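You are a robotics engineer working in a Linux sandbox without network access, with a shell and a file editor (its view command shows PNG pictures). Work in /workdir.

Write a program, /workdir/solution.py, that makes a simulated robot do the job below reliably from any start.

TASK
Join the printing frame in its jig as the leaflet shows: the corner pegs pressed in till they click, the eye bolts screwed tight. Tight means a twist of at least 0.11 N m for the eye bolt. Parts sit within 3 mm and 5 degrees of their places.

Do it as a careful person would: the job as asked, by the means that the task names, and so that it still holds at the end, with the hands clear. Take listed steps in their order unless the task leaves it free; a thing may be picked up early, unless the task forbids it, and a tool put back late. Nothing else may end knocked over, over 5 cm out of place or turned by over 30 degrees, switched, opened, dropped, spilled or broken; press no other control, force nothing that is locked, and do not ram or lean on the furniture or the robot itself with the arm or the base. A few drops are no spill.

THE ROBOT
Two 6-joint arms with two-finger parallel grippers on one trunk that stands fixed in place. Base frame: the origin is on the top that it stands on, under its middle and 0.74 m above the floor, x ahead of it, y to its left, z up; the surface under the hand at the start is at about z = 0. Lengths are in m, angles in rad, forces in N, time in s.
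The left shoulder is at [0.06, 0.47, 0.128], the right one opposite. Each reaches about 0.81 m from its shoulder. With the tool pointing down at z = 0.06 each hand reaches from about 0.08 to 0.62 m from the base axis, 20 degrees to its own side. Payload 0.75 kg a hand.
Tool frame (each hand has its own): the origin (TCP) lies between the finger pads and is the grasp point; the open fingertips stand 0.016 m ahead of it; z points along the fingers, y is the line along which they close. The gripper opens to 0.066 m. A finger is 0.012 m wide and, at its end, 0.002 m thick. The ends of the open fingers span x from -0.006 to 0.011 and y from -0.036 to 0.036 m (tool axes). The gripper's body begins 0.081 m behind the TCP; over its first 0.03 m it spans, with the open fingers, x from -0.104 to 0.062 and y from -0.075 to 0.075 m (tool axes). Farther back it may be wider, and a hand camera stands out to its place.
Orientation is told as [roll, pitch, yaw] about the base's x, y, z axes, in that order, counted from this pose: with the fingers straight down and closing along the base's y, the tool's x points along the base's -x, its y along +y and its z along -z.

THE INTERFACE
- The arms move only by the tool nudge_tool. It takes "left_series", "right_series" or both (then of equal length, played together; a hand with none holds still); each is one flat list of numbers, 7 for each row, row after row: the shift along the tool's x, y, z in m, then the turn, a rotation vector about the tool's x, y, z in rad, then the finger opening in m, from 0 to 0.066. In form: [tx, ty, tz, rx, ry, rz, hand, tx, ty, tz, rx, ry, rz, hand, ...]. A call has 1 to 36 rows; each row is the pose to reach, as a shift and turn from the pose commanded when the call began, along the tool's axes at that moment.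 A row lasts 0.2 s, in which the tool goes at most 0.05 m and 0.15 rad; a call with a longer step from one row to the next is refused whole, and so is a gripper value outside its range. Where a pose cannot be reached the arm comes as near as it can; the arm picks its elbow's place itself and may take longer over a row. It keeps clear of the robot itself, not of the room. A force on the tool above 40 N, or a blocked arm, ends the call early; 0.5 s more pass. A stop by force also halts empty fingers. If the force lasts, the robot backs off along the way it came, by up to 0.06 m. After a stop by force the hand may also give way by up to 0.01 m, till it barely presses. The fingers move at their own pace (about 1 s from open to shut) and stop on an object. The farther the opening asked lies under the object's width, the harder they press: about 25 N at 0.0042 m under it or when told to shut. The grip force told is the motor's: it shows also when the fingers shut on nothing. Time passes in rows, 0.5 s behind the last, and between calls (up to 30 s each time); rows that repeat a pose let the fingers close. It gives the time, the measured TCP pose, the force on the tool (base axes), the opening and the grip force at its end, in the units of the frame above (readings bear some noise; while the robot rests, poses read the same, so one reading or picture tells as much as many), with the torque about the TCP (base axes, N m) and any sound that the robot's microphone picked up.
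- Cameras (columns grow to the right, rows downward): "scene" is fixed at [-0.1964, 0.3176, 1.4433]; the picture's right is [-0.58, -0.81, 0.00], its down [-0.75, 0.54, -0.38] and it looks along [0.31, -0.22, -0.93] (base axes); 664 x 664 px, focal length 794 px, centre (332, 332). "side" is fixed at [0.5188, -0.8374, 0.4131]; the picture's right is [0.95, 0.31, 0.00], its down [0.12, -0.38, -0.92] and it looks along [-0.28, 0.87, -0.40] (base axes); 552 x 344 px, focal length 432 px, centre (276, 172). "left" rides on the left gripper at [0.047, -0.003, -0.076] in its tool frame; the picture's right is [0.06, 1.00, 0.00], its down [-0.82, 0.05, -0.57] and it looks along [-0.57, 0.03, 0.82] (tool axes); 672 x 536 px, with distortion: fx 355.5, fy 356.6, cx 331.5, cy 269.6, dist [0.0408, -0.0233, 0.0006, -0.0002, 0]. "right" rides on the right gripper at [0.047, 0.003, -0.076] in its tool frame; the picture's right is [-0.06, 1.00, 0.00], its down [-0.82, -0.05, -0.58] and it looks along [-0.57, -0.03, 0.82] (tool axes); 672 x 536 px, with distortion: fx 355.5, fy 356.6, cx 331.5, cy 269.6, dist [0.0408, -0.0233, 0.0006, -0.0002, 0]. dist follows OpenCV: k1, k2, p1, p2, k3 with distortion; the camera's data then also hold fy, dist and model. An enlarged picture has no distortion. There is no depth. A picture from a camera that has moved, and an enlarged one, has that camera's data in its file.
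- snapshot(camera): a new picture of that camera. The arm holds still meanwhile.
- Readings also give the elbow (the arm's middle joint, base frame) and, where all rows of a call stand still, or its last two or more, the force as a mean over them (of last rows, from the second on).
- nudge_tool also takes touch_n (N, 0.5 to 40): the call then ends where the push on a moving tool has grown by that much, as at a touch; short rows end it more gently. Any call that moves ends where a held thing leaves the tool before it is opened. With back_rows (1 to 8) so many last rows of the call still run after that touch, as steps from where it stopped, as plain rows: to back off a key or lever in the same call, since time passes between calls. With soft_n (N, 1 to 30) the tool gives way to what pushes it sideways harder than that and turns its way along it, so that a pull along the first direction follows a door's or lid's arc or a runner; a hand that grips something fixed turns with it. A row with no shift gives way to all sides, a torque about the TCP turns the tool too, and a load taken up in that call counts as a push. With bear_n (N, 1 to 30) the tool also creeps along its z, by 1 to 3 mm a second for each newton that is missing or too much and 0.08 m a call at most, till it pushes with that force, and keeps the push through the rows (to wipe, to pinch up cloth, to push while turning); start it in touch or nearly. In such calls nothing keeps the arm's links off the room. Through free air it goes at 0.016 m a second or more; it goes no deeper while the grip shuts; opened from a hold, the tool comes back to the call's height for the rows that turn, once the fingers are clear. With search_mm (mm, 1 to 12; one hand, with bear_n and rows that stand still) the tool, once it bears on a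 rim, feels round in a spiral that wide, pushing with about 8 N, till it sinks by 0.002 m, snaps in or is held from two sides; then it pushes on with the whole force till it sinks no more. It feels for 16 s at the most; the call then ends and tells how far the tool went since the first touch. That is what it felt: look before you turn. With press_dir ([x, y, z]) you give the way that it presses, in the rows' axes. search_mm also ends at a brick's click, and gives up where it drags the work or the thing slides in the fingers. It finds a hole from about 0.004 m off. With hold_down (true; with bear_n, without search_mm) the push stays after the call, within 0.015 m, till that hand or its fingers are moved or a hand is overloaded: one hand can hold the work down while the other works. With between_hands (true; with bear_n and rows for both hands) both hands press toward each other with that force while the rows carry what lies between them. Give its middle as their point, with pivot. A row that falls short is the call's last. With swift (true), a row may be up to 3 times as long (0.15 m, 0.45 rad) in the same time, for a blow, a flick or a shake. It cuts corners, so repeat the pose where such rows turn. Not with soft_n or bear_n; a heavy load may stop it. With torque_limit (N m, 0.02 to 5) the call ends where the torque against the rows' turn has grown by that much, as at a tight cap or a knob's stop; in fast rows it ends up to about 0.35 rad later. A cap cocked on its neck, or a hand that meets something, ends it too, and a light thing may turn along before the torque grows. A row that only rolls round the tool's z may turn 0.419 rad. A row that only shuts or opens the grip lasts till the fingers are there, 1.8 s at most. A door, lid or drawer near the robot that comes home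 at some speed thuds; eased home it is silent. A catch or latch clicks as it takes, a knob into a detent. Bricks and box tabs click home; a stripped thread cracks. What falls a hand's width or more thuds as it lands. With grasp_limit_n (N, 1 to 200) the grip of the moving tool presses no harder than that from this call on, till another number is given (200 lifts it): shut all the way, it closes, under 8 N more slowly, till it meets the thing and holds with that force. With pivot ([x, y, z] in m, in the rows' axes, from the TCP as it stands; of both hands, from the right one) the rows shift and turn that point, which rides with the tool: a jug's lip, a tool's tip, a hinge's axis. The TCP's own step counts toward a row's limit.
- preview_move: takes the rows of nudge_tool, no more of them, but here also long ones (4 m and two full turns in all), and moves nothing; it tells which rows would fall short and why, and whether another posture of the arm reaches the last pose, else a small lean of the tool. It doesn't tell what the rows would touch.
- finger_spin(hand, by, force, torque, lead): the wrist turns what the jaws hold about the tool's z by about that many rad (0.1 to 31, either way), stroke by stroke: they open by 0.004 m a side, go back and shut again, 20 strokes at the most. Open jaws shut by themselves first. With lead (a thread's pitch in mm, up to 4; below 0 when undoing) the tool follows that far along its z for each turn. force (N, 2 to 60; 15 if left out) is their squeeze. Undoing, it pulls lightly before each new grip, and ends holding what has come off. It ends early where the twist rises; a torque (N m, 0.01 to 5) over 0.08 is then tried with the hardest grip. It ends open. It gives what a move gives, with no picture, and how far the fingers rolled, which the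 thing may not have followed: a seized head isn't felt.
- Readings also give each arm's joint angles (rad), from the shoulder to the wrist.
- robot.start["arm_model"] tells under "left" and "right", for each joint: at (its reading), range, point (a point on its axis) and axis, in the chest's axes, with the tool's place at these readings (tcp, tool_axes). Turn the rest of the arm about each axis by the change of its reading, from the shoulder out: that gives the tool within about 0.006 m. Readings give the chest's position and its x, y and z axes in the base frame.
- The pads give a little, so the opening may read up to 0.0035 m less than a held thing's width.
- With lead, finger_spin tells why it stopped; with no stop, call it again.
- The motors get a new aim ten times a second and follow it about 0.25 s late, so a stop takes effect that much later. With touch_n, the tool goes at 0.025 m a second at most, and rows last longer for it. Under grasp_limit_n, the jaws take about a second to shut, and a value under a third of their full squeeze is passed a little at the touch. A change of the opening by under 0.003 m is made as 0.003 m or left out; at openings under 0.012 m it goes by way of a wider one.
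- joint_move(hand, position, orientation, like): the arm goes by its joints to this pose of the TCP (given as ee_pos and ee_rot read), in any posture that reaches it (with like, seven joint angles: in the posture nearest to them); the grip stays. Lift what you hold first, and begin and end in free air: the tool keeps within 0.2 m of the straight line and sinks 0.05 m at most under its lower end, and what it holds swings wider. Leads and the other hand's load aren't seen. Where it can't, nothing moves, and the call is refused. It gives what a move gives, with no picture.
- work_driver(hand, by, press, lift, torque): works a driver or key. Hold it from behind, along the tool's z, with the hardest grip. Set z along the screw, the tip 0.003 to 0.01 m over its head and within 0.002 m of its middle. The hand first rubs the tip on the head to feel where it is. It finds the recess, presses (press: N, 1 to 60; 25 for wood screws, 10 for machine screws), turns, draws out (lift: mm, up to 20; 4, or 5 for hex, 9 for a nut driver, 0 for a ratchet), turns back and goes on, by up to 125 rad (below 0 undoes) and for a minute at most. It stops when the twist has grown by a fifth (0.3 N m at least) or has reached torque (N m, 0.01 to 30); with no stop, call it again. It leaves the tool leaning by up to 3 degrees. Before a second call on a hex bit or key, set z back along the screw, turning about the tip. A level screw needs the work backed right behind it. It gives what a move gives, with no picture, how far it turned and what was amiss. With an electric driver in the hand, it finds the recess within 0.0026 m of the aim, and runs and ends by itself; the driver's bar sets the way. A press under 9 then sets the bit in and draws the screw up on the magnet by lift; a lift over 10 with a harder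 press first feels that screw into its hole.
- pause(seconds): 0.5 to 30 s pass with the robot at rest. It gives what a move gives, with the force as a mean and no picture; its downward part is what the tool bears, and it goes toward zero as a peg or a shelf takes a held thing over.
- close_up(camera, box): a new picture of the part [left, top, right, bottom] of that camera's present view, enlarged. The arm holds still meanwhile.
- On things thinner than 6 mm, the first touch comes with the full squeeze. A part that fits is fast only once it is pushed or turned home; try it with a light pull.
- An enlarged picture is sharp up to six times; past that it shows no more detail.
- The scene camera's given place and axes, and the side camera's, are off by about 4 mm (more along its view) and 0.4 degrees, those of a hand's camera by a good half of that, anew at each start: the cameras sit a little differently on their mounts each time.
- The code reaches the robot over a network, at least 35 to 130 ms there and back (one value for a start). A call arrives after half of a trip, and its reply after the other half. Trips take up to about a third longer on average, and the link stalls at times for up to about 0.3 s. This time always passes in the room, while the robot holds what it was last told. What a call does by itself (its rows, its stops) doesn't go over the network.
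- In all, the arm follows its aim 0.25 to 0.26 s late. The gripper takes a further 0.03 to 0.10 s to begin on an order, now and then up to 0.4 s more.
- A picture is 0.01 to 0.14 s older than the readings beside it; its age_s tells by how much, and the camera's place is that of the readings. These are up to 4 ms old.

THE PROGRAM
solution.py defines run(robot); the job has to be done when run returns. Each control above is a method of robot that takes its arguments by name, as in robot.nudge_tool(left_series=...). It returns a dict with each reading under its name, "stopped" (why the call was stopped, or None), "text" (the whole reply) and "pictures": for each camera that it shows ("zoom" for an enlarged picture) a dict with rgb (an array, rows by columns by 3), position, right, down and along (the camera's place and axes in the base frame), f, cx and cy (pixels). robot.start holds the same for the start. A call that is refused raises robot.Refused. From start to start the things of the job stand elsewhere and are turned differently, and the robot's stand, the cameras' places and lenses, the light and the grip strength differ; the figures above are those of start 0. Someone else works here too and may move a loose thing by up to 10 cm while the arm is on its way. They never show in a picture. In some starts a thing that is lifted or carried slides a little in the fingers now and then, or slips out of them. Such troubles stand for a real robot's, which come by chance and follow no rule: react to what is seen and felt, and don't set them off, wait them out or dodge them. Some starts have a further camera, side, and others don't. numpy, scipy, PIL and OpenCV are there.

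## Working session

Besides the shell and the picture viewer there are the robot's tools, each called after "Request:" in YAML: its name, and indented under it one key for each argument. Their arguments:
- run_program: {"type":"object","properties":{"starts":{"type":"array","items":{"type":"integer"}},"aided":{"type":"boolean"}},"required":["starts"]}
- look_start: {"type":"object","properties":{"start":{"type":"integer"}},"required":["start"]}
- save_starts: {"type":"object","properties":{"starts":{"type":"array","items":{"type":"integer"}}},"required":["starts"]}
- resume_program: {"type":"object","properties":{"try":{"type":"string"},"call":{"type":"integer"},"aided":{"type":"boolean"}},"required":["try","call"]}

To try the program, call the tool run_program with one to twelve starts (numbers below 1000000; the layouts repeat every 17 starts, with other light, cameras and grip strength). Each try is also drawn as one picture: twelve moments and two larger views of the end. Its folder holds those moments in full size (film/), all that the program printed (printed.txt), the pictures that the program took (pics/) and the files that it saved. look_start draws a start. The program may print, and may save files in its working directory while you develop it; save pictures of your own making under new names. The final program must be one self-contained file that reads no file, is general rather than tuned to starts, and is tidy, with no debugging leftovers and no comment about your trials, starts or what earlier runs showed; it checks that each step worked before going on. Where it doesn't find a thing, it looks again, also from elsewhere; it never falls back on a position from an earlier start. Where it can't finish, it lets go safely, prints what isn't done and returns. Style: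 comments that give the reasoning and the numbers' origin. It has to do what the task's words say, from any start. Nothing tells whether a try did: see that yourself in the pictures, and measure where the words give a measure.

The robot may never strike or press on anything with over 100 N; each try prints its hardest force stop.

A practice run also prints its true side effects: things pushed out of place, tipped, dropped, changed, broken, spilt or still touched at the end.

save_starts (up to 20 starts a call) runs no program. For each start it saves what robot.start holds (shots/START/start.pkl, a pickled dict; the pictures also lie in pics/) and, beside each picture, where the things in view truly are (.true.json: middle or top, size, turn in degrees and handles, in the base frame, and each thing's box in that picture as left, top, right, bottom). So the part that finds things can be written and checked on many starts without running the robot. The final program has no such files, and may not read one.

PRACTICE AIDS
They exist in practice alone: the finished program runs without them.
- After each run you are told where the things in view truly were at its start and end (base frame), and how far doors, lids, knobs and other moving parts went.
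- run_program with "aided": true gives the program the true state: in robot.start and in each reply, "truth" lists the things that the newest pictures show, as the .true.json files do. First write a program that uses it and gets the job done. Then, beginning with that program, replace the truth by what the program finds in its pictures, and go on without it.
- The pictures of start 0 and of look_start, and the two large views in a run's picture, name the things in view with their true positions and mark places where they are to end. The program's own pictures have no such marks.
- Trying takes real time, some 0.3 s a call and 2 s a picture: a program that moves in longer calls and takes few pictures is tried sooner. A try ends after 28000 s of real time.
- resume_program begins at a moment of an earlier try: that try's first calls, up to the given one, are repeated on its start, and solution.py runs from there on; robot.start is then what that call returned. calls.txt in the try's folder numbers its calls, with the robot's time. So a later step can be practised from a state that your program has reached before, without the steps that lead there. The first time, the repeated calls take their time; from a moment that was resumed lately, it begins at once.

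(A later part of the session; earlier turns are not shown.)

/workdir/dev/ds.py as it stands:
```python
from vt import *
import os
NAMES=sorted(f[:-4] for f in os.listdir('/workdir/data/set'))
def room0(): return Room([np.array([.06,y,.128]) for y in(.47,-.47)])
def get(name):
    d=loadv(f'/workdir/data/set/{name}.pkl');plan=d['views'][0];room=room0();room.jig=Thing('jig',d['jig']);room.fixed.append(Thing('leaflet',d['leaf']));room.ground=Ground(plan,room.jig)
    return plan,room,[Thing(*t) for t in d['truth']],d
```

```bash
cd /workdir/dev; ls; wc -l parts/* 2>/dev/null; ls ../runs/039_start105 ../runs/039_start105/film
```

```text
__pycache__
build.py
ck.py
ds.py
e2.py
e_tmp.py
ed.py
kin0.py
lg
lib.py
lint.py
ll
lp.py
mkset.py
mont.py
parts
pc.py
pv.py
py
sb
spy.py
surv0.py
t_b2.py
t_bar.py
t_bolt.py
t_cache.py
t_clear.py
t_close.py
t_dims.py
t_fall.py
t_find.py
t_fing.py
t_fing2.py
t_glint.py
t_ins.py
t_joint.py
t_joint2.py
t_joint3.py
t_joint4.py
t_level.py
t_loc.py
t_map.py
t_mod.py
t_peg.py
t_plan.py
t_screw.py
t_set.py
t_small.py
t_stiff.py
t_tmp.py
t_v.py
tools.py
vs.py
vt.py
x_bars.py
x_dith.py
x_drop.py
x_id.py
x_job.py
x_self.py
    23 parts/a_head.py
   128 parts/b_geom.py
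   183 parts/c_vision.py
   589 parts/d_shapes.py
   184 parts/e_find.py
    89 parts/f_locate.py
   206 parts/g_room.py
   338 parts/h_arm.py
   121 parts/i_look.py
   202 parts/j_plan.py
   256 parts/k_handle.py
   345 parts/l_job.py
  2664 total
../runs/039_start105:
calls.txt
film
film.png
pics
printed.txt
solution.py

../runs/039_start105/film:
00_0s.png
01_41s.png
02_110s.png
03_154s.png
04_227s.png
05_348s.png
06_492s.png
07_784s.png
08_921s.png
09_1083s.png
10_1341s.png
11_1534s.png
```

View /workdir/runs/039_start105/film.png

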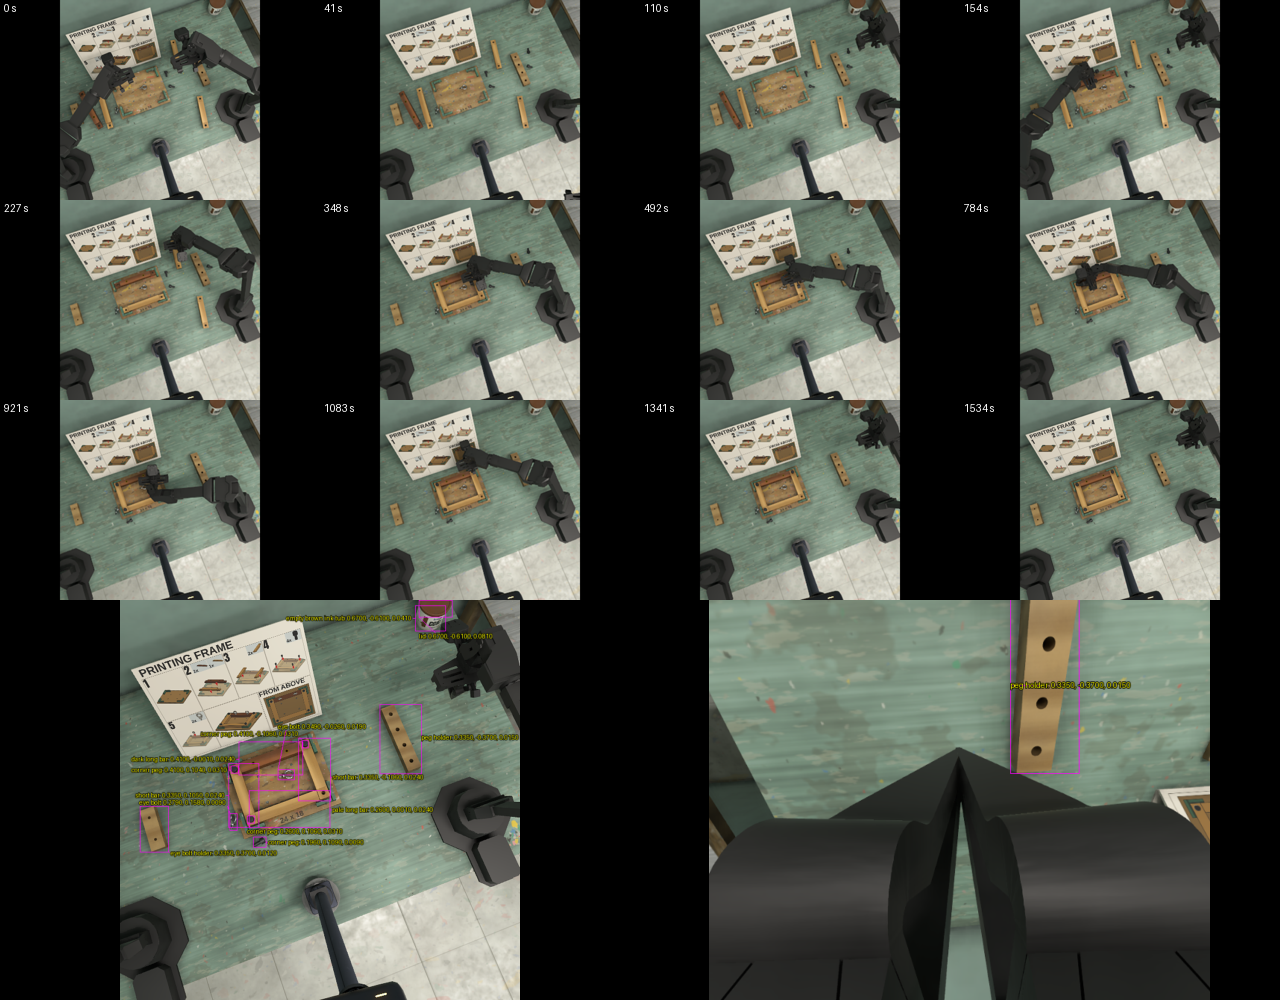

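```bash
cd /workdir/dev; cat parts/g_room.py parts/i_look.py
```

```text
# ---------------------------------------------------------------- what is known of the room

class Setback(Exception):
    """A step didn't work; it may be tried again."""


class Refusal(Setback):
    """The robot has refused a call, and nothing has moved."""


class Room:
    def __init__(self, shoulders):
        self.jig = self.ground = None
        self.things, self.refuted = [], []
        self.tried = []  # poses at which a hand has gripped or looked; a new try takes another
        self.stands = [Thing("stand", shift(shoulder * (1, 1, 0))) for shoulder in shoulders]
        self.fixed = self.stands + [Thing("mast", pose(turn(-Y * rad(14))))]
        self.low, self.high = np.full(2, -np.inf), np.full(2, np.inf)

    def of_kind(self, *kinds):
        return [thing for thing in self.things if thing.kind in kinds]

    def lacking(self):
        return collections.Counter(STOCK) - collections.Counter(thing.kind for thing in self.things)

    def tries(self, H):
        """How often a hand has been at that pose before."""
        return sum(norm(gap(H, T) / np.repeat([0.008, 0.25], 3)) < 1 for T in self.tried
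                   if abs(H[0, 3] - T[0, 3]) < 0.008)

    def bodies(self, above=0.0, things=None):
        """Convex parts of everything, or of these things, as far as they rise above that height.
        The jig's board counts as ground."""
        things = [self.jig] + self.fixed + self.things if things is None else things
        bodies = [body for thing in things for body in thing.bodies()[thing is self.jig:]]
        return [np.maximum(body, (-9, -9, above)) for body in bodies if body[:, 2].max() > above]

    def sight(self, view, thing):
        """The view with what may stand in front of the thing blanked out."""
        points = thing.points[::3]
        steps = np.geomspace(0.004, norm(view.eye - thing.middle), 30)[:, None]
        rays = points + steps[..., None] * unit(view.eye - points)
        others = [t for t in [self.jig] + self.fixed + self.things
                  if t is not thing and (t.distance(rays) < 0.004 + 0.1 * steps).any()]
        return view.without(self.bodies(thing.middle[2] + 0.002, others), 1)

    def chart(self, plan):
        """Learn the fixed things from a plan of the whole bench."""
        tones = Tones(plan)
        self.jig, leaflet = find_jig(tones), find_leaflet(tones)
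        if self.jig is None or leaflet is None:
            raise Setback("the jig or the leaflet isn't to be seen")
        # The camera's told height may be 1 % off; the jig's size shows by how much. Its eased
        # edges make it look 2 mm farther away than it is.
        depth = np.r_[unit(plan.eye - self.jig.middle) * 0.03, 0, 0, 0]
        T = self.jig.shape.fit(self.jig.T, [plan], np.c_[np.diag(LEVEL), depth])[0]
        plan.T = shift(-Z * (T[2, 3] + 0.002)) @ plan.T
        self.jig.T = self.jig.shape.fit(shift(-Z * T[2, 3]) @ T, [plan], LEVEL)[0]
        self.fixed.append(leaflet)
        self.ground = Ground(plan, self.jig)

    def finish_chart(self):
        """Whatever else is big is clutter, such as the ink tub."""
        plan = self.ground.plan
        tones, self.ground.plan = Tones(plan), plan.without(self.bodies(), 4)
        # The walls aren't mapped, so the arms stay over the ground that the job's things cover.
        corners = np.vstack(self.bodies(things=self.things + [self.jig]))[:, :2]
        fixed = np.vstack(self.bodies())[:, :2]
        self.low = np.minimum(corners.min(0) - 0.12, fixed.min(0))
        self.high = np.maximum(corners.max(0) + (0.03, 0.12), fixed.max(0) - 0.01)
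        for pixel in tones.blobs(self.foreign(tones) & (tones.wood | tones.white), 0.0005, 0.03)[0]:
            spot = plan.on_plane(pixel, 0.07) * (1, 1, 0)
            if spot[0] > 0.3:
                self.fixed.append(Thing("clutter", shift(spot)))

    def foreign(self, tones):
        """Pixels on and near what is neither bench nor known, and is wider than any part (4 cm)."""
        known = tones.plan.covered(self.bodies() + self.jig.bodies(), 8)
        core = ndimage.distance_transform_edt(~tones.green & ~known) > tones.pixels(0.023)
        return ndimage.distance_transform_edt(~core) < tones.pixels(0.028)

    def relief(self, points, also=()):
        """The height of what lies under or over each of the points, small parts aside."""
        levels = np.arange(0.001, 0.062, 0.002)
        columns = np.multiply(points, (1, 1, 0))[..., None, :] + np.outer(levels, Z)
        near = [thing for thing in (*self.things, *also)
                if thing.kind not in SMALL and thing.distance(columns[..., 15, :]).min() < 0.031]
        inside = np.any([thing.distance(columns) < 0 for thing in (self.jig, *near)], 0)
        return (inside * (levels + 0.001)).max(-1)

    def settled(self, shape, T):
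        """The level pose T of a bar, let down and tipped till its middle is as low as it gets."""
        points = carry(T, shape.underside())
        levers = np.c_[np.ones(len(points)), (points - T[:3, 3])[:, :2]]
        up, a, b = linprog(X, -levers, points[:, 2] - self.relief(points), bounds=(-0.7, 0.7)).x
        return pose(swing(Z, (-a, -b, 1)) @ T[:3, :3], T[:3, 3] + Z * up)

    def poses_by_holes(self, tones, kind):
        """Poses that put a bar's end holes on two that are seen, however it is raised or rolled."""
        faces, wood = SHAPES[kind].faces[::2], tones.wood_of(kind)
        heights = ground_grid((0.012, 0.012), (0.07, 0.07), 0.009).reshape(-1, 3, 1)[:, :2]
        known = [tones.plan.project(carry(t.T, h[:3])) for t in self.things for h in t.shape.holes]
        holes = [hole for hole in find_holes(tones)
                 if all(norm(hole - other) > tones.pixels(0.004) for other in known)]
        for pair in itertools.combinations(holes[:6], 2):
            if wood[tuple(np.linspace(*pair).astype(int).T[::-1])].mean() < 0.7:
                continue
            for (axes, face), z, roll in itertools.product(faces, heights, np.arange(-2, 3) / 4):
                a, b = tones.plan.on_plane(pair, z)
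                if abs(norm(a - b) - 2 * face.holes[0, 0]) < 0.002:
                    R = swing((a - b) * (1, 1, 0), a - b) @ turn(Z * heading(a - b))
                    T = pose(R @ turn(X * roll), (a + b) / 2) @ shift(-Z * face.holes[0, 2])
                    points = carry(T, face.underside())
                    if abs((points[:, 2] - self.relief(points)).min()) < 0.006:
                        yield T @ inv(axes)

    def poses_by_strip(self, tones, kind):
        """Poses that lay a bar on a strip of wood that nothing known accounts for."""
        plan, shape = tones.plan, SHAPES[kind]
        board = plan.covered(self.jig.bodies()[:1], 3) & (plan.hidden == 0)
        # On the jig's board, which is wood as well, it shows as a change since the first plan.
        pixels = ground_grid((0, 0), plan.hidden.shape[::-1], 1)[..., :2]
        before, mapped = self.ground.plan.look_at(plan.on_plane(pixels, BOARD))
        change = blur(np.log((plan.rgb + 8.0) / (before + 8)), 2)
        change = (change - np.median(change[mapped & (plan.hidden == 0)], 0)).mean(-1)
        changed = change < -0.1 if kind == "dark bar" else change > 0.08
        field = np.where(tones.wood_of(kind) & (changed | ~(board & mapped)), 1, -1)
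        field *= plan.without(self.bodies(), 2).hidden == 0
        half = shape.corners.max(0) + (0, -0.001, 1)
        T, share = match_stencil(plan, field, 0.02, lambda points: (np.abs(points) < half).all(-1))
        steps = ground_grid((-3, -2), (4, 3), 1).reshape(-1, 3) * 0.0045 if share > 0.25 else ()
        for (axes, face), step in itertools.product(shape.faces, steps):
            start = T @ shift(step)
            pixel = plan.project(start[:3, 3] + 0.02 * Z)
            for _ in range(2):  # it has to stay where it is seen, however high it lies
                middle = carry(self.settled(face, start), face.middle)
                start = shift(plan.on_plane(pixel, middle[2]) - middle) @ start
            yield self.settled(face, start) @ inv(axes)

    def find_fallen(self, tones, kind):
        """A bar that lies askew, or with the wrong face up."""
        shape, found = SHAPES[kind], []
        for poses in (self.poses_by_holes, self.poses_by_strip):
            if all(thing.merit < shape.SURE for thing in found):
                fits = [shape.fit(T, [tones.plan], shape.slack(True)) for T in poses(tones, kind)]
                found += [Thing(kind, T, merit) for T, merit, _ in fits if merit > 0.95]
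        return found

    def find_small(self, tones):
        """The pegs and bolts that are lacking, with doubtful ones."""
        plan, wanted, found = tones.plan, self.lacking(), []
        taken = plan.covered(self.bodies(things=self.of_kind(*SMALL)), 2) | self.foreign(tones)
        spots = small_spots(tones, (plan.hidden == 0) & ~taken)
        for askew, kind in itertools.product((False, True), SMALL):
            shape = SHAPES[kind]
            height = shape.HEAD_HEIGHT + 0.005 * askew
            for pixel in spots[kind][:wanted[kind] + 3]:
                # Going down the line of sight, its head lies where it first comes near a top.
                ray = plan.on_plane(pixel, np.array([[TOP], [0.03], [BAR], [BOARD], [0]]) + height)
                head = ray[(self.relief(ray) > ray[:, 2] - height - 0.001).argmax()]
                sure = [t for t in found if t.merit > 1]
                if (sum(t.kind == kind for t in sure) < wanted[kind]
                        and all(t.distance(head) > 0.008 for t in sure)):
                    near = Thing(kind, shape.lying(head, 0))
                    T, merit, _ = shape.find([self.sight(plan, near)], near.T, askew)
                    found.append(Thing(kind, T, merit - 0.08 * askew))
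        return found

    def spot(self, plan):
        """Look in a plan for the things that are lacking."""
        tones, known = Tones(plan.without(self.bodies(things=self.fixed), 1)), list(self.things)
        wooden = [kind for kind in self.lacking() if kind not in SMALL]
        self.adopt(find_wood(tones, self.ground.height, wooden))
        for kind in self.lacking().elements():
            if kind not in SMALL:
                self.adopt(self.find_fallen(tones, kind))
        if any(kind in SMALL for kind in self.lacking()):
            self.adopt(self.find_small(tones))
        for thing in self.things[len(known):]:
            thing.views = [self.sight(plan, thing)]

    def adopt(self, finds):
        """Take the best finds for the lacking things. One counts for less where a closer look
        has shown nothing before."""
        def worth(thing):
            letdowns = sum(t.kind == thing.kind and t.overlaps(thing) for t in self.refuted)
            return thing.merit - 0.2 * letdowns

        for thing in sorted(finds, key=worth, reverse=True):
            if (self.lacking()[thing.kind] and worth(thing) > 0.5
                    and not any(map(thing.overlaps, self.things))):
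                self.things.append(thing)

    def clearance(self, balls, but=(), floor=0.0):
        """The least gap between balls (rows of x, y, z, radius) and anything in the room."""
        points, radii = balls[:, :3], balls[:, 3]
        gaps = [points[:, 2] - floor, (self.high - points[:, :2]).min(1) + 0.02,
                (points[:, :2] - self.low).min(1) + 0.02]
        least = min((g - radii).min() for g in gaps)
        for thing in self.fixed + self.things + [self.jig]:
            near = norm(points - thing.middle, axis=1) - radii < thing.shape.radius + least
            if near.any() and thing not in but:
                least = min(least, (thing.distance(points[near]) - radii[near]).min())
        return least


# ---------------------------------------------------------------- looking about

def upright(spot, yaw, tilt=0.0, lean=0.0):
    """A hand's pose. At yaw 0 its camera is toward the robot; tilt lowers the camera's side."""
    return pose(turn(Z * yaw) @ DOWN @ turn(-Y * tilt) @ turn(X * lean), spot)


class Lookout:
    """Keeps track of the things, with the scene camera and both hands."""

    def __init__(self, robot):
        self.robot, self.whole = robot, View.of(robot.start["pictures"]["scene"])
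        self.arms = [Arm(robot, side) for side in ("left", "right")]
        self.room = Room([arm.chain.shoulder for arm in self.arms])
        for arm in self.arms:
            arm.room = self.room
            arm.rise(0)  # from here on its aim is known

    def use(self, arm):
        """Only one arm is over the work at a time."""
        for other in self.arms:
            if other is not arm:
                other.fold()

    def scene(self, box, margin):
        """A part of the scene camera's view, enlarged, with the arms and a margin blanked out."""
        view = View.of(self.robot.close_up(camera="scene", box=box.tolist())["pictures"]["zoom"])
        view.T[:3, 3] = self.whole.eye
        for arm in self.arms:
            balls = arm.balls(arm.q)
            view.hide([(x, y, z) + circle(10) * (1.1 * r + margin) for x, y, z, r in balls if r])
            view.hide([carry(arm.hand, body) for body in Fingers(arm.width).bodies()],
                      int(margin * view.scale(arm.hand[:3, 3])))
        return view

    def scene_of(self, thing):
        """A box of 112 pixels is enlarged six times, which is as far as it stays sharp."""
        size = self.whole.hidden.shape[::-1]
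        half = max(56, (thing.shape.radius + 0.02) * self.whole.scale(thing.middle))
        centre = np.clip(self.whole.project(thing.middle), half, np.subtract(size, half))
        return self.scene(np.r_[centre - half, centre + half], 0.0015)

    def views(self, arm, thing):
        """The thing as the hand's camera and the scene camera see it; each mends the other's
        poor sense of depth."""
        return [self.room.sight(view, thing) for view in (arm.look(), self.scene_of(thing))]

    def survey(self):
        """A plan of the whole bench at 0.6 mm a pixel, from nine enlarged pictures.

        Meanwhile the arms swing back behind the bench's edge, inward since a wall may be near.
        """
        self.use(None)
        for arm in self.arms:
            arm.fold(2.7 * arm.inward)
            arm.follow(arm.sweep(np.array([2.7 * arm.inward, 0.2, 1.3, 0, 1.6, 0])))
        plan = plan_view(self.whole.eye, (-0.06, -0.8), (0.8, 0.86), 0.0006)
        size = np.tile(self.whole.hidden.shape[::-1], 2)
        for corner in itertools.product((0, 0.328, 0.655), repeat=2):
            paste(plan, self.scene(np.r_[corner, np.add(corner, 0.345)] * size, 0.022))
        for arm in self.arms:
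            arm.fold()
        return plan

    def hover(self, spot, distance):
        """Point a hand at a spot from that distance, each time from another side; gives its arm."""
        choices = []
        for arm, yaw, tilt in itertools.product(self.arms, headings(60), (0, -0.35, -0.7)):
            H = upright(spot, yaw, tilt) @ shift(-Z * distance)
            if arm.ease(H) > 0 and self.room.clearance(arm.balls(arm.true.solve(H), OPEN)) > 0.012:
                choices.append((self.room.tries(H) - tilt - min(arm.ease(H), 0.3), arm, H))
        for _, arm, H in sorted(choices, key=lambda choice: choice[0]):
            if arm.permits(H):
                self.room.tried.append(H)
                self.use(arm)
                arm.opening = OPEN
                arm.travel(H)
                return arm
        raise Setback("no hand can get near enough to look")

    def recount(self, lost):
        """Find the things anew, since one has moved; lost has the spots where one was last.
        Until a peg is in, even the bars in the jig may have been knocked out of place."""
        plan, room = self.survey(), self.room
        pinned = any(thing.mounted for thing in room.of_kind("peg"))
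        for thing in [thing for thing in room.things if not (thing.mounted and pinned)]:
            view = room.sight(plan, thing)
            T, merit, sighted = thing.shape.fit(thing.T, [view], thing.shape.slack(False))
            if sighted > 0.5 and (merit < 0.75 * min(1, thing.merit)
                                  or norm(carry(T, thing.shape.middle) - thing.middle) > 0.003):
                room.things.remove(thing)
                lost = lost + [thing.middle]
        room.spot(plan)
        self.search(lost)

    def search(self, lost):
        """Look with the hands for what the scene camera doesn't show: twice where a thing was
        last, then round the jig's corners and the other things that may hide it."""
        room = self.room
        corners = carry(room.jig.T, box_corners((-0.1, -0.07, 0), (0.1, 0.07, 0))[::2])
        others = [t.middle for t in room.things if t.kind not in SMALL and not t.mounted]
        for spot in [*lost, *lost, *corners, *others]:
            if room.lacking():
                with contextlib.suppress(Setback):
                    view = self.hover(spot * (1, 1, 0), 0.14).look()
                    plan = plan_view(view.eye, spot[:2] - 0.2, spot[:2] + 0.2, 0.0006)
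                    paste(plan, view)
                    room.spot(plan)

    def calibrate(self, arm):
        """A few looks at the ground with the wrist set differently tell an arm's errors apart."""
        self.use(arm)
        waist = heading(self.room.jig.middle - arm.chain.shoulder)
        looks = (0.36, 0, 0, 0), (0.3, 0.3, 1.4, -0.5), (0.45, 0.2, -0.6, 0.3)
        for out, swing_by, yaw, tilt in looks:
            angle = waist + swing_by * arm.inward
            spot = arm.chain.shoulder * (1, 1, 0) + turn(Z * angle) @ (out, 0, 0.1)
            arm.travel(upright(spot, angle + yaw * arm.inward, tilt))
            arm.look()
```

```bash
cd /workdir/dev; cat parts/k_handle.py
```

```text
# ---------------------------------------------------------------- handling a thing

class Handler(Lookout):
    def examine(self, arm, thing):
        """Look at a thing that rests, and correct its pose. Earlier pictures of it count as well
        if they agree, on a pose in which it touches something."""
        shape, room = thing.shape, self.room

        def free(T):
            """The gap to what is nearest; a false fit often lies inside another thing."""
            return room.clearance(moved_balls(T, shape.balls), [thing, *room.fixed])

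        views = [view for view in self.views(arm, thing) if shape.in_sight(thing.T, view) > 0.2]
        T, merit, _ = shape.refit(thing.T, views) if views else (None, 0, 0)
        if merit < shape.LEAST or merit < shape.LEAST + 0.4 and free(T) < -0.006:
            room.things.remove(thing)
            if thing.merit < 1:
                room.refuted.append(thing)
            raise Setback(f"a {thing.kind} isn't where it was")
        if thing.views and norm(carry(T, shape.middle) - thing.middle) < 0.02:
            joint, worth, _ = shape.refit(T, views + thing.views)
            if worth > 0.8 * min(merit, thing.merit) and abs(free(joint)) < 0.0035:
                T, merit, views = joint, worth, views + thing.views
        thing.T, thing.merit, thing.views = T, merit, views[:2] + views[2:][-1:]
        if thing.kind in SMALL and not thing.askew:
            # Its distance from the camera is the least sure; on level ground that is known.
            head, under = carry(T, Z * shape.HEAD), room.relief(thing.points)
            lack, ray = under.max() + shape.HEAD_HEIGHT - head[2], views[0].eye - head
            if np.ptp(under) == 0 and abs(lack) < 0.005:
                thing.T = shift(ray * lack / ray[2]) @ T

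    def drag(self, thing):
        """Draw a thing into the open under the shut fingers, pressing with a few newtons."""
        choice = Planner(self.room, self.arms, thing).drag()
        if choice is None:
            raise Setback(f"there is no way to move a {thing.kind}")
        arm, H, way = choice
        self.room.tried.append(shift(way) @ H)
        self.use(arm)
        arm.opening = 0.0
        arm.travel(above(H))
        arm.look()
        arm.settle(above(H, 0.015), 0.001)
        H = above(H, -0.003)
        short = arm.lower(H, firm=7)
        self.room.things.remove(thing)
        for share in np.linspace(0.15, 1, 7):
            arm.step(shift(way * share) @ above(H, short), False, 4 * (short > 0.001))
            if norm(arm.read("force")) > 15:
                break
        raise Setback(f"a {thing.kind} had to be drawn into the open")

    def take(self, thing, plan):
        """Pick the thing up by the hold that plan() chooses, and lift it."""
        if thing.askew or thing.merit < 0.85:
            self.examine(self.hover(thing.middle, 0.07), thing)
        for _ in range(4):
            hold, before = plan(), thing.T
            if hold is None:
                self.examine(self.hover(thing.middle, 0.06), thing)
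                hold, before = plan() or self.drag(thing), thing.T
            arm = hold.arm
            self.use(arm)
            arm.opening = hold.opening
            arm.travel(above(thing.T @ hold.grasp))
            self.examine(arm, thing)
            if thing.kind == "peg":  # its roll means nothing, so the grasp keeps the old one
                thing.T = pose(swing(before[:3, 2], thing.T[:3, 2]) @ before[:3, :3],
                               thing.T[:3, 3])
            change = gap(before @ hold.grasp, thing.T @ hold.grasp)
            if (np.abs(change) < np.repeat([0.003, 0.15], 3)).all():
                break
        else:
            raise Setback(f"a {thing.kind} won't lie still")
        H = thing.T @ hold.grasp
        if thing.kind in SMALL:  # keep the planned tilt, which has room
            H[:3, :3] = turn(Z * gap(before, thing.T)[5]) @ (before @ hold.grasp)[:3, :3]
        self.room.tried.append(H)
        thing.views, way = [], way_out(H)
        arm.step(shift(way * 0.025) @ H)
        arm.settle(shift(way * 0.019) @ H, 0.001)
        if arm.lower(shift(way * 0.003) @ H, 0.006, way=way) > 0.004:
            raise Setback(f"something is in the way beside a {thing.kind}")
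        arm.settle(H)
        if arm.borne:  # the fingertips stand on the ground: ease off, so that they can slide
            arm.rise(0.0003)
        width = arm.grip(0)
        # Fingers aimed at a shank may meet the head or the collar instead, which does as well.
        if not hold.width - 0.0035 < width < max(hold.width + 0.0035, 0.018):
            arm.grip(hold.opening)
            raise Setback(f"the fingers missed a {thing.kind}")
        arm.hold(thing, inv(arm.hand) @ thing.T)
        arm.in_hand[1, 3] -= (arm.in_hand @ hold.grasp)[1, 3]  # the fingers centre it
        self.room.things.remove(thing)
        arm.rise(0.012)
        arm.step(above(H))
        return hold

    def check_hold(self, arm, *guesses):
        """See how the held thing sits now: it may have slid down or tipped between the fingers,
        or be at one of the guessed poses. Gives the views."""
        thing, shape = arm.held, arm.held.shape
        thing.T = arm.hand @ arm.in_hand
        views = self.views(arm, thing)
        H, fits = arm.hand, []
        axes, lever = H[:3, :3].T, thing.middle - H[:3, 3]
        basis = np.block([[axes, 0 * axes], [np.cross(axes, lever), axes]]).T * shape.GRIPPED
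        tips = np.array([0, 0.07, -0.07, 0.15, -0.15, 0.25, -0.25]) * (1 + (thing.kind in SMALL))
        for tip, drop in itertools.product(tips, (0, 0.004, 0.008)):
            start = above(H, -drop) @ pose(turn(Y * tip)) @ arm.in_hand
            fits.append(shape.fit_held(start, views, basis))
            if fits[0][1] > (0.95 if thing.kind == "peg" else 1.4):
                break
        fits += [shape.fit_held(T, views, basis) for T in guesses]
        for _ in range(2):
            fits = [shape.fit_held(T, views, basis) for T in shape.likenesses(best_of(fits)[0])]
        thing.T, thing.merit, _ = best_of(fits)
        arm.in_hand = inv(H) @ thing.T
        return views

    def bring(self, hold, goals):
        """Carry the held thing over its goal, the right way up even if it has tipped in the hand;
        another of the goals may then suit better. Gives the hold as it ends, and the views."""
        arm, planner = hold.arm, Planner(self.room, self.arms, hold.arm.held)
        for _ in range(3):
            arm.travel(above(hold.goal @ inv(arm.in_hand)))
            views = self.check_hold(arm)
            hold = hold._replace(grasp=inv(arm.in_hand))
            true = between(arm.held.T[:3, 2], hold.goal[:3, 2]) < 0.08
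            if true and arm.ease(hold.goal @ hold.grasp) > -0.05:
                return hold, views
            hold = next(planner.leaves(goals, [hold]), None)
            if hold is None:
                break
        raise Setback(f"a {arm.held.kind} has tipped in the fingers")

    def insert(self, arm, goal):
        """Lower a held peg or bolt into its hole; gives whether it went in far enough to stand.

        A peg that is caught on the rim feels round for the hole, and again for the lower bar's,
        which draws the two into line. A bolt would only tip in the fingers, so it is set lightly.
        A hand that sinks and yet strays by over 6 mm shows that the peg has tipped, too.
        """
        H, depth, peg = goal @ inv(arm.in_hand), arm.held.shape.ENTRY, arm.held.kind == "peg"
        arm.step(above(H, depth + 0.007))
        arm.settle(above(H, depth + 0.003), 0.0006)
        short, strayed = arm.lower(H, firm=12 if peg else 8), False
        for _ in range(4):
            if peg and short > 0.0015 and not strayed:
                arm.feel(6, 4)
                short, strayed = gap(H, arm.hand)[2], norm(gap(H, arm.hand)[:2]) > 0.0062
        if short < depth - 0.004 and not strayed:
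            return True
        # It may have slid down in the fingers instead; a bolt that has bitten mustn't be pulled.
        self.check_hold(arm, goal)
        miss = norm(gap(goal, arm.held.T)[:5] * (1, 1, 1, 0.03, 0.03))
        if arm.held.merit > 0.8 and miss < 0.0035:
            return True
        arm.rise(depth - short + 0.008)
        return False

    def seat_bar(self, arm, goal):
        """Lower a bar between the jig's stops, which leave it a millimetre all round.

        Where one end catches, the bar tips in the fingers; it is then eased toward its low end,
        and the caught end is tried to either side. Pressed down, it comes level by itself.
        """
        R, place = (goal @ inv(arm.in_hand))[:3, :3], goal

        def hand_at(T):
            return pose(T[:3, :3] @ goal[:3, :3].T @ R, (T @ inv(arm.in_hand))[:3, 3])

        arm.step(above(hand_at(goal), STOP - BOARD + 0.008))
        arm.settle(above(hand_at(goal), STOP - BOARD + 0.003), 0.0006)
        for aside in np.array([0, 1, -1, 2, -2, 0, 1, -1, 3, -3, 0]) * 0.0008:
            left = arm.lower(above(hand_at(place), -0.001))
            self.check_hold(arm, goal)
            slope = arm.held.T[2, 0]
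            if arm.held.T[2, 3] - goal[2, 3] < 0.003 and abs(slope) < 0.025:
                return
            high = np.sign(slope) * (abs(slope) > 0.025)  # which end is up
            place = goal @ flat(-0.0012 * high, aside / (1 + abs(high)), 0, high * aside / 0.18)
            arm.step(above(hand_at(place), left + 0.003), free=False)
        raise Setback(f"a {arm.held.kind} won't go into the jig")

    def let_go(self, arm, opening):
        thing, arm.held = arm.held, None
        thing.T = arm.hand @ arm.in_hand
        self.room.things.append(thing)
        arm.grip(max(opening, arm.width + 0.006))
        H = arm.hand
        for height in (0.008, 0.02, HOVER):
            arm.step(shift(way_out(H) * height) @ H, free=False)

    def lay_down(self, hold, check=True):
        arm, thing = hold.arm, hold.arm.held
        H = hold.goal @ hold.grasp
        arm.travel(above(H))
        arm.step(above(H, 0.02))
        arm.lower(H, 0.004, 10)
        self.let_go(arm, hold.release)
        thing.T = hold.goal
        if check:
            self.examine(arm, thing)

    def fetch(self, thing, goals):
        """Take the thing by a hold that serves at one of the goals, after stopovers if need be."""
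        planner = Planner(self.room, self.arms, thing)
        for _ in range(4):
            hold = self.take(thing, lambda: planner.direct(goals) or planner.by_stopover(goals))
            if any(hold.goal is goal for goal in goals):
                return hold
            self.lay_down(hold)
        raise Setback(f"a {thing.kind} can't be brought to its place")

    def put_aside(self, arm):
        """Get the hand up and clear; what it still holds is laid down, as level as can be."""
        thing, arm.held = arm.held, None
        arm.rise(0)
        if thing and arm.grip(0) < 0.0015:
            thing = None
        if not thing and arm.width > arm.opening + 0.002:  # it has shut on something else
            arm.grip(arm.width + 0.008)
        for _ in range(6):
            if (arm.hand[2, 3] < 0.08 or arm.borne) and arm.ease(above(arm.hand, 0.015)) > -0.07:
                arm.rise(0.015)
        if thing:
            arm.hold(thing, arm.in_hand)
            self.check_hold(arm)
            along = 2 if thing.kind in SMALL else 0
            hands = [upright((0, 0, 0), 0, tilt) for tilt in np.linspace(-0.6, 0.5, 23)]
            T = min((H @ arm.in_hand for H in hands), key=lambda T: abs(T[2, along]))
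            T = thing.shape.grounded(turn(-Z * heading(T[:3, along])) @ T[:3, :3])
            lowest = min(0, (T @ inv(arm.in_hand))[2, 3] - 0.005)
            hold = Hold(0, arm, inv(arm.in_hand), arm.width + 0.002, 0, None, 0)
            hold = Planner(self.room, self.arms, thing).stopover([hold], above(T, -lowest))
            if hold is None:
                raise Setback(f"there is no room to lay a {thing.kind} down")
            self.lay_down(hold, check=False)

    def recover(self):
        lost = [arm.hand[:3, 3] for arm in self.arms if arm.held]
        for arm in sorted(self.arms, key=lambda arm: arm.hand[2, 3]):
            self.put_aside(arm)
        self.recount(lost)

    def retire(self):
        """End with the hands empty, open and clear of everything."""
        for arm in sorted(self.arms, key=lambda arm: arm.hand[2, 3]):
            try:
                self.put_aside(arm)
                arm.fold()
            except Setback as setback:
                print(f"Setback: {setback}.")
```

```bash
cd /workdir/dev; cat parts/l_job.py
```

```text
# ---------------------------------------------------------------- the job

TIGHT = 0.3  # N m as read: well over the 0.11 asked, as up to 0.1 of the wrist's friction is in it
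PATIENCE = 12  # setbacks at one step before the job is given up


class Place:
    """Where one part belongs, the part once it is there, and whether it has been made fast."""

    def __init__(self, name, kind, T):
        self.name, self.kind, self.T = name, kind, T
        self.thing, self.fast, self.turns = None, False, 0.0

    def holds(self, T):
        """Whether a bar at T has both ends within 2.8 mm of this place, either way round."""
        ends = SHAPES[self.kind].holes[:2, :3]
        misses = [norm(carry(T, ends[::way]) - carry(self.T, ends), axis=1) for way in (1, -1)]
        return T[2, 2] > 0.99 and np.max(misses, 1).min() < 0.0028


def places(J):
    """The leaflet's steps, for a jig at J. Each bar goes halfway between its stop and its mates."""
    sides = (("left", -1), ("right", 1))
    yield Place("dark long bar", "dark bar", J @ flat(0, 0.0753, BOARD, 0))
    yield Place("pale long bar", "pale bar", J @ flat(0, -0.0753, BOARD, 0))
    for side, x in sides:
        yield Place(f"{side} short bar", "short bar", J @ flat(0.1053 * x, 0, BOARD, np.pi / 2))
    for (side, x), (end, y) in itertools.product(sides, (("far", 1), ("near", -1))):
        yield Place(f"{end} {side} peg", "peg", J @ shift((0.105 * x, 0.075 * y, TOP)))
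    for side, x in sides:
        yield Place(f"{side} eye bolt", "bolt", J @ shift((0.05 * x, 0.075, TOP)))


def standing(point):
    return [flat(*point, yaw) for yaw in headings(15)]


class Job(Handler):
    def __init__(self, robot):
        super().__init__(robot)
        self.places = []

    def prepare(self):
        plan = self.survey()
        self.room.chart(plan)
        self.whole.T[:3, 3] = plan.eye
        self.room.spot(plan)
        self.room.finish_chart()
        for arm in self.arms:
            self.calibrate(arm)
        self.places = list(places(self.room.jig.T))
        self.search([])

    def loose(self, *kinds):
        return [thing for thing in self.room.of_kind(*kinds) if not thing.mounted]

    def part_for(self, place):
        if not self.loose(place.kind):
            raise Setback(f"a {place.kind} is missing")
        return min(self.loose(place.kind), key=lambda thing: norm(thing.middle - place.T[:3, 3]))

    def hole(self, place):
        """The top of a peg's or bolt's hole, where the bars have really come to lie."""
        bars = [thing for thing in self.room.things if thing.mounted]
        holes = np.vstack([carry(bar.T, bar.shape.holes[:, :3]) for bar in bars])
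        return holes[norm(holes - place.T[:3, 3], axis=1).argmin()]

    def goals(self, place):
        if place.kind in SMALL:
            return standing(place.T[:3, 3] - Z * SHAPES[place.kind].ENTRY)
        return [place.T, place.T @ flat(0, 0, 0, np.pi)]

    # ---- bars

    def clear(self, place, but):
        """Move off the jig what lies in a bar's way, or would be too near it to be picked up."""
        bar = Thing(place.kind, place.T)
        for thing in self.loose(*{other.kind for other in self.places}):
            points = thing.points[self.room.ground.board_distance(thing.points) < -0.005]
            margin = 0.03 if thing.kind in SMALL else 0.012
            if thing is not but and (bar.distance(points) < margin).any():
                planner = Planner(self.room, self.arms, thing)
                goals = [T for to in self.places if to.kind == thing.kind for T in self.goals(to)]
                self.lay_down(self.take(thing, lambda: planner.by_stopover(goals)))

    def lay_bar(self, place):
        thing, goals = self.part_for(place), self.goals(place)
        if not place.holds(thing.T):
            self.clear(place, thing)
            hold, _ = self.bring(self.fetch(thing, goals), goals)
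            self.seat_bar(hold.arm, hold.goal)
            self.let_go(hold.arm, hold.release)
            thing.T = hold.goal
            self.examine(hold.arm, thing)
        if not place.holds(thing.T):
            raise Setback(f"the {place.name} has come to lie beside its place")
        place.thing, place.fast, thing.mounted = thing, True, True

    # ---- pegs

    def sight_hole(self, place, views, held):
        """Correct a place by its hole's dark rim: the frame has 2 mm of play in the jig."""
        views = [view.without(held.bodies(), 3) for view in views]
        fits = [fit_edges(Mouth(held.shape.HOLE), place.T, views, LEVEL, first=step)
                for step in (np.zeros(3), *circle(6) * 0.002)]
        T, met, sighted = best_of(fits)
        if met > 0.7 and sighted > 0.5:
            place.T = shift(T[:3, 3])

    def set_small(self, place):
        """Stand a peg or a bolt in its hole, deep enough to stay there by itself.

        A bolt has to be within 0.7 mm of the hole's middle; if it misses, it tries round about.
        """
        place.T = shift(self.hole(place))
        thing = self.part_for(place)
        if thing.T[2, 2] < 0.97 or norm(thing.T[:2, 3] - place.T[:2, 3]) > 0.004:
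            hold = self.fetch(thing, self.goals(place))
            arm, tries = hold.arm, [np.zeros(3)] * 3
            if thing.kind == "bolt":
                self.check_hold(arm)
                self.stand_up(arm)
                tries += [*circle(5) * 0.0009, *circle(7) * 0.0016]
            for aside in tries:
                hold, views = self.bring(hold, self.goals(place))
                self.sight_hole(place, views, thing)
                goal = pose(hold.goal[:3, :3], place.T[:3, 3] - Z * thing.shape.ENTRY + aside)
                try:
                    if self.insert(arm, goal):
                        break
                except Setback:
                    if arm.width > 0.004:
                        raise
                    break  # it has slipped, maybe into the hole: the next look tells
            else:
                raise Setback(f"the {place.name} won't go into its hole")
            self.let_go(arm, hold.release)
        height = np.clip(thing.T[2, 3] - TOP, -thing.shape.SHANK, -0.004) + TOP
        thing.T = flat(*place.T[:2, 3], height, heading(thing.T[:3, 0]))
        place.thing, thing.mounted = thing, True

    def confirm(self, arm, place):
        """See that the part does stand in its hole, and how; if not, it counts as loose again."""
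        thing, head, views = place.thing, place.thing.shape.head, self.views(arm, place.thing)
        start = flat(*place.T[:2, 3], thing.T[2, 3], heading(thing.T[:3, 0]))
        starts = [start @ flat(0, 0, up, yaw) for up in (0, 0.003, -0.003, -0.006, -0.009)
                  for yaw in rad(range(0, 180, 30 if thing.kind == "bolt" else 180))]
        slack = (0.001, 0.001, 0.003, 0.02, 0.02, 0.2)
        T, merit, _ = best_of(head.fit(T, views, slack) for T in starts)
        if merit < 0.8 or norm((carry(T, head.middle) - place.T[:3, 3])[:2]) > 0.005:
            place.thing, thing.mounted = None, False
            raise Setback(f"the {place.name} doesn't stand in its hole")
        thing.T = T

    def press(self, place):
        """Press a peg home with the shut fingers' ends, harder and harder until it snaps.

        It stands 6 mm proud on its catch, but 10 mm if it is caught on the lower bar.
        """
        thing, planner = place.thing, Planner(self.room, self.arms, place.thing)
        top = place.T[:3, 3] + Z * (Peg.LENGTH - Peg.SHANK)
        poses = [(arm, upright(top, yaw, tilt))
                 for arm in self.arms for yaw in headings(30) for tilt in (0, 0.15, 0.3)]
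        arm, H = min(poses, key=lambda entry: planner.strain(*entry))
        self.use(arm)
        arm.opening = 0.03
        arm.travel(above(H))
        self.confirm(arm, place)
        for _ in range(4):
            arm.grip(0)
            arm.settle(above(H, 0.02), 0.001)
            arm.lower(H)
            for force in (12, 17, 21, 24, 27, 29, 31, 33, 35, 37, 39):
                proud = arm.push(H, force)
                most = 15 if proud > 0.0095 else 35  # the robot stops at 40 N
                if ("snap" in arm.reply["text"] or arm.reply["stopped"] or proud < 0.002
                        or arm.read("force")[2] > most):
                    break
            for _ in range(2):
                proud = arm.push(H, min(force, 24)) if 0.001 < proud < 0.0095 else proud
            arm.step(above(H, max(proud, 0) + 0.008), free=False)
            if proud < 0.0025:
                break
            if proud > 0.0085:
                self.coax(arm, above(H, proud))
        arm.step(above(H))
        if abs(proud) > 0.0025:
            raise Setback(f"the {place.name} won't go home")
        thing.T, place.fast = shift(top - Z * Peg.LENGTH), True

    def coax(self, arm, top):
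        """Take a caught peg by its head and feel round for the lower bar's hole."""
        arm.grip(0.03)
        arm.settle(above(top, -0.009), 0.001)
        arm.grip(0)
        height = arm.hand[2, 3]
        for _ in range(3):
            if arm.hand[2, 3] > height - 0.0025:
                arm.feel(5, 3)
        arm.grip(0.03)
        arm.step(above(top, 0.01), free=False)

    # ---- bolts

    def swing_path(self, arm, tip, outward, lean):
        """Poses of the hand that bring the held bolt's tip to a wall, leaning by that much, and
        keep it there while the bolt comes upright."""
        excess = swing_angle(arm.in_hand) - SWUNG
        end = flat(*tip, heading(outward * excess) + np.pi / 2)
        lean = np.clip(excess, -lean, lean)
        path = [shift(-(outward + Z) * 0.003 * left) @ end @ pose(turn(X * left * lean))
                @ inv(swung(arm.in_hand, SWUNG + left * excess))
                for left in np.linspace(1, 0, 3 + int(abs(excess) / 0.25))]
        return [shift(outward * 0.008) @ path[0]] + path

    def stand_up(self, arm):
        """Swing a bolt, held by the rim of its eye, to point along the fingers: its tip is set
        against a side of the frame, which the jig holds, and the hand goes round it."""
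        ways = []
        bars = [thing for thing in self.room.things if thing.mounted and thing.kind not in SMALL]
        alongs, leans = (0, 0.025, -0.025), (0.7, 0.85, 1.0)
        for bar, side, along, lean in itertools.product(bars, (1, -1), alongs, leans):
            tip = carry(bar.T, (along, side * (WIDTH / 2 + 0.0027), BAR - 0.008))
            outward = side * bar.T[:3, 1]
            path = self.swing_path(arm, tip, outward, lean)
            poses = [above(path[0]), *path, above(path[-1])]
            ease = min(map(arm.ease, poses))
            if ease > 0:
                joints = np.array([arm.true.solve(H) for H in poses])
                room = self.room.clearance(np.vstack([arm.balls(q) for q in joints]))
                if room > 0.005 and np.abs(np.diff(joints, axis=0)).max() < 0.5:
                    worth = min(ease, 0.4) - 0.3 * lean - norm(tip - arm.hand[:3, 3]) / 2
                    ways.append((worth, path, outward))
        if not ways:
            raise Setback("there is no room to stand a bolt up")
        _, path, outward = max(ways, key=lambda way: way[0])
        arm.travel(above(path[0]))
        arm.look()
        for H in [above(path[0], 0.015), *path]:
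            arm.step(H, free=False)
        trim = arm.trim.copy()  # what is learnt while pushing sideways doesn't hold in free air
        arm.settle(path[-1], 0.0007)
        arm.trim, arm.in_hand = trim, swung(arm.in_hand)
        arm.step(shift(outward * 0.004) @ path[-1], free=False)
        arm.rise(0.03)

    def screw(self, place):
        """Turn a standing bolt home by half turns, holding its eye by the faces.

        Its thread has a pitch of 1 mm, so the last 6.5 mm of its shank take some 13 strokes.
        """
        thing, hole = place.thing, place.T[:3, 3]
        arm = max(self.arms, key=lambda arm: arm.ease(upright(hole + 0.04 * Z, 0)))
        first, last, limit = -2.0, np.pi - 2.0, 2.9  # rolls of the wrist: a stroke, and its reserve

        def at(roll, z):
            H = upright((*hole[:2], z), 0)
            return H @ pose(turn(Z * (roll - arm.reach(H @ OFF_AXIS)[5]))) @ OFF_AXIS

        def twist():
            return abs(arm.read("wrist_torque")[2])

        def facing():
            """The first roll at which the fingers face the eye."""
            roll = arm.reach(upright(hole + 0.02 * Z, 0))[5] - heading(thing.T[:3, 0])
            return first - 0.3 + (roll - first + 0.3) % np.pi

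        self.use(arm)
        arm.opening = 0.04  # the open fingers go round the eye
        arm.travel(at(facing() + 1, hole[2] + 0.05))
        self.confirm(arm, place)
        z, lowest = (tip + EyeBolt.HEAD - 0.003 for tip in (thing.T[2, 3], hole[2] - EyeBolt.SHANK))
        arm.step(at(facing(), hole[2] + 0.04))
        for _ in range(22):
            roll = facing()
            arm.step(at(roll, z), free=False)
            arm.settle(at(roll, z), 0.001)
            if not 0.002 < arm.grip(0) < 0.009:
                raise Setback(f"the fingers missed the {place.name}")
            # A call's aim scatters with its turn, so the hand is centred anew twice on the way.
            for goal in np.linspace(roll, last, 2 + int((last - roll) / 1.2))[1:]:
                arm.step(at(arm.q[5], z - 0.001), free=False)
                count = 2 + int(abs(goal - arm.aim[5]) / 0.1)
                rows = np.linspace(arm.aim, np.r_[arm.aim[:5], goal], count)
                if arm.send(rows[1:], torque_limit=0.1)["stopped"] or twist() > 0.13:
                    break
            # The twist grows over the last 0.4 rad, and then the collar stands on its seat.
            for ahead, goal in enumerate(np.arange(arm.q[5], limit, 0.025)[1:]):
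                if not (arm.reply["stopped"] or 0 < ahead < 6 or twist() > 0.1) or place.fast:
                    break
                arm.step(at(goal, z - 0.001), free=False)
                place.fast = twist() > TIGHT
            turns = (arm.q[5] - roll) / (2 * np.pi)
            z, place.turns = max(lowest, z - turns * 0.001), place.turns + turns
            thing.T = flat(*hole[:2], z + 0.003 - EyeBolt.HEAD, heading(arm.hand[:3, 0]))
            arm.grip(0.04)
            if place.fast:
                break
        arm.rise(0.025)
        place.fast = place.fast and place.turns > 4
        if not place.fast:
            raise Setback(f"the {place.name} isn't home and tight after {place.turns:.1f} turns")

    # ---- the whole

    def work(self):
        for place in self.places:
            if place.thing not in self.room.things:
                place.thing, place.fast = None, False
                (self.set_small if place.kind in SMALL else self.lay_bar)(place)
            if not place.fast:
                (self.press if place.kind == "peg" else self.screw)(place)

    def inspect(self):
        """A last look, with the hands clear: each part has to show within 3 mm of its place."""
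        self.use(None)
        view = self.scene_of(self.room.jig)
        for place, drawn in zip(self.places, places(self.room.jig.T)):
            thing = place.thing
            shape = thing.shape.head if thing.kind in SMALL else thing.shape
            T, merit, sighted = shape.fit(thing.T, [self.room.sight(view, thing)], LEVEL)
            place.fast = sighted < 0.3 or merit > 0.6 and norm(gap(T, drawn.T)[:2]) < 0.003


def run(robot):
    job, setbacks = Job(robot), collections.Counter()
    try:
        while max(setbacks.values(), default=0) < PATIENCE:
            try:
                (job.recover if job.places else job.prepare)()
                job.work()
                job.inspect()
                break
            except (Setback, ValueError, IndexError, cv2.error) as setback:  # or a fit has failed
                print(f"Setback: {setback}.")
                setbacks[sum(place.fast for place in job.places)] += 1
    finally:
        job.retire()
    left = [place.name for place in job.places if not place.fast]
    if left or not job.places:
        print(f"Not done: {', '.join(left) or 'all of it'}.")
    else:
        print("The frame is joined.")
```

```bash
cd /workdir; wc -l runs/039_start105/calls.txt; tail -45 runs/039_start105/calls.txt | cut -c1-140; ls runs/039_start105/pics | tail -12; cat dev/t_set.py | head -60
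```

```text
999 runs/039_start105/calls.txt
955 1437.8 s close_up
956 1440.3 s nudge_tool
957 1446.5 s nudge_tool
958 1448.9 s nudge_tool
959 1455.1 s nudge_tool
960 1456.7 s joint_move
961 1457.5 s joint_move
962 1463.8 s nudge_tool
963 1466.0 s nudge_tool
964 1472.3 s nudge_tool
965 1474.3 s nudge_tool
966 1474.4 s close_up
967 1474.6 s close_up
968 1475.0 s close_up
969 1475.1 s close_up
970 1475.3 s close_up
971 1475.5 s close_up
972 1475.7 s close_up
973 1475.9 s close_up
974 1476.1 s close_up
975 1478.3 s nudge_tool
976 1484.5 s nudge_tool
977 1486.9 s nudge_tool
978 1493.1 s nudge_tool
979 1494.8 s joint_move
980 1495.6 s joint_move
981 1501.8 s nudge_tool
982 1504.1 s nudge_tool
983 1510.3 s nudge_tool
984 1512.5 s nudge_tool
985 1512.6 s close_up
986 1512.8 s close_up
987 1513.0 s close_up
988 1513.1 s close_up
989 1513.3 s close_up
990 1513.5 s close_up
991 1513.7 s close_up
992 1513.8 s close_up
993 1514.0 s close_up
994 1516.2 s nudge_tool
995 1522.5 s nudge_tool
996 1524.7 s nudge_tool
997 1531.0 s nudge_tool
998 1532.6 s joint_move
999 1533.4 s joint_move
989_zoom.json
989_zoom.png
990_zoom.json
990_zoom.png
991_zoom.json
991_zoom.png
992_zoom.json
992_zoom.png
993_zoom.json
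993_zoom.png
994_zoom.json
994_zoom.png
from ds import *
from multiprocessing import Pool
cv2.setNumThreads(1)
def one(n):
    plan,room,truth,d=get(n);t0=time.process_time()
    if d['first']!=n:
        p0,r0,tr0,_=get(d['first']);r0.things=tr0;room.ground.plan=p0.without(r0.bodies(),4)
        P=list(places(room.jig.T))
        room.things=[t for t in truth if 'holder' in t.kind or any(p.kind==t.kind and norm((p.T[:3,3]-t.middle)[:2])<.004 for p in P)]
    old=list(room.things);room.spot(plan)
    if d['first']==n: room.finish_chart()
    out='%s %.0fs %s'%(n,time.process_time()-t0,''.join('clutter%s'%t.middle[:2] for t in room.fixed[4:]));ims=[]
    for t in room.things[len(old):]:
        o=min((o for o in truth if o.kind==t.kind),key=lambda o:norm(o.middle-t.middle));e=norm(o.middle-t.middle)*1e3;ax=2*(t.kind in SMALL);a=between(t.T[:3,ax],o.T[:3,ax]);a=a if ax else min(a,np.pi-a)
        if e>3 or t.merit<1 or t.askew: out+=' | %s%s m%.2f e%.0f a%.2f'%(t.kind,'*'*bool(t.askew),t.merit,e,a);ims.append(cv2.putText(overlay(plan,t.shape,t.T,200,1.3),n,(3,12),0,.4,(255,255,0)))
    for o in truth:
        if all(t.kind!=o.kind or norm(o.middle-t.middle)>.015 for t in room.things): out+=' | MISSED %s %s'%(o.kind,o.middle.round(3));ims.append(cv2.putText(overlay(plan,o.shape,o.T,200,1.3),n+' missed',(3,12),0,.4,(255,255,0)))
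    return out,ims
with Pool(2) as p:
    I=[]
    for r,ims in p.imap(one,[n for n in NAMES if any(n.startswith(a) for a in sys.argv[1:])]): print(r);I+=ims
if I: sheet(I[:28],7)
```

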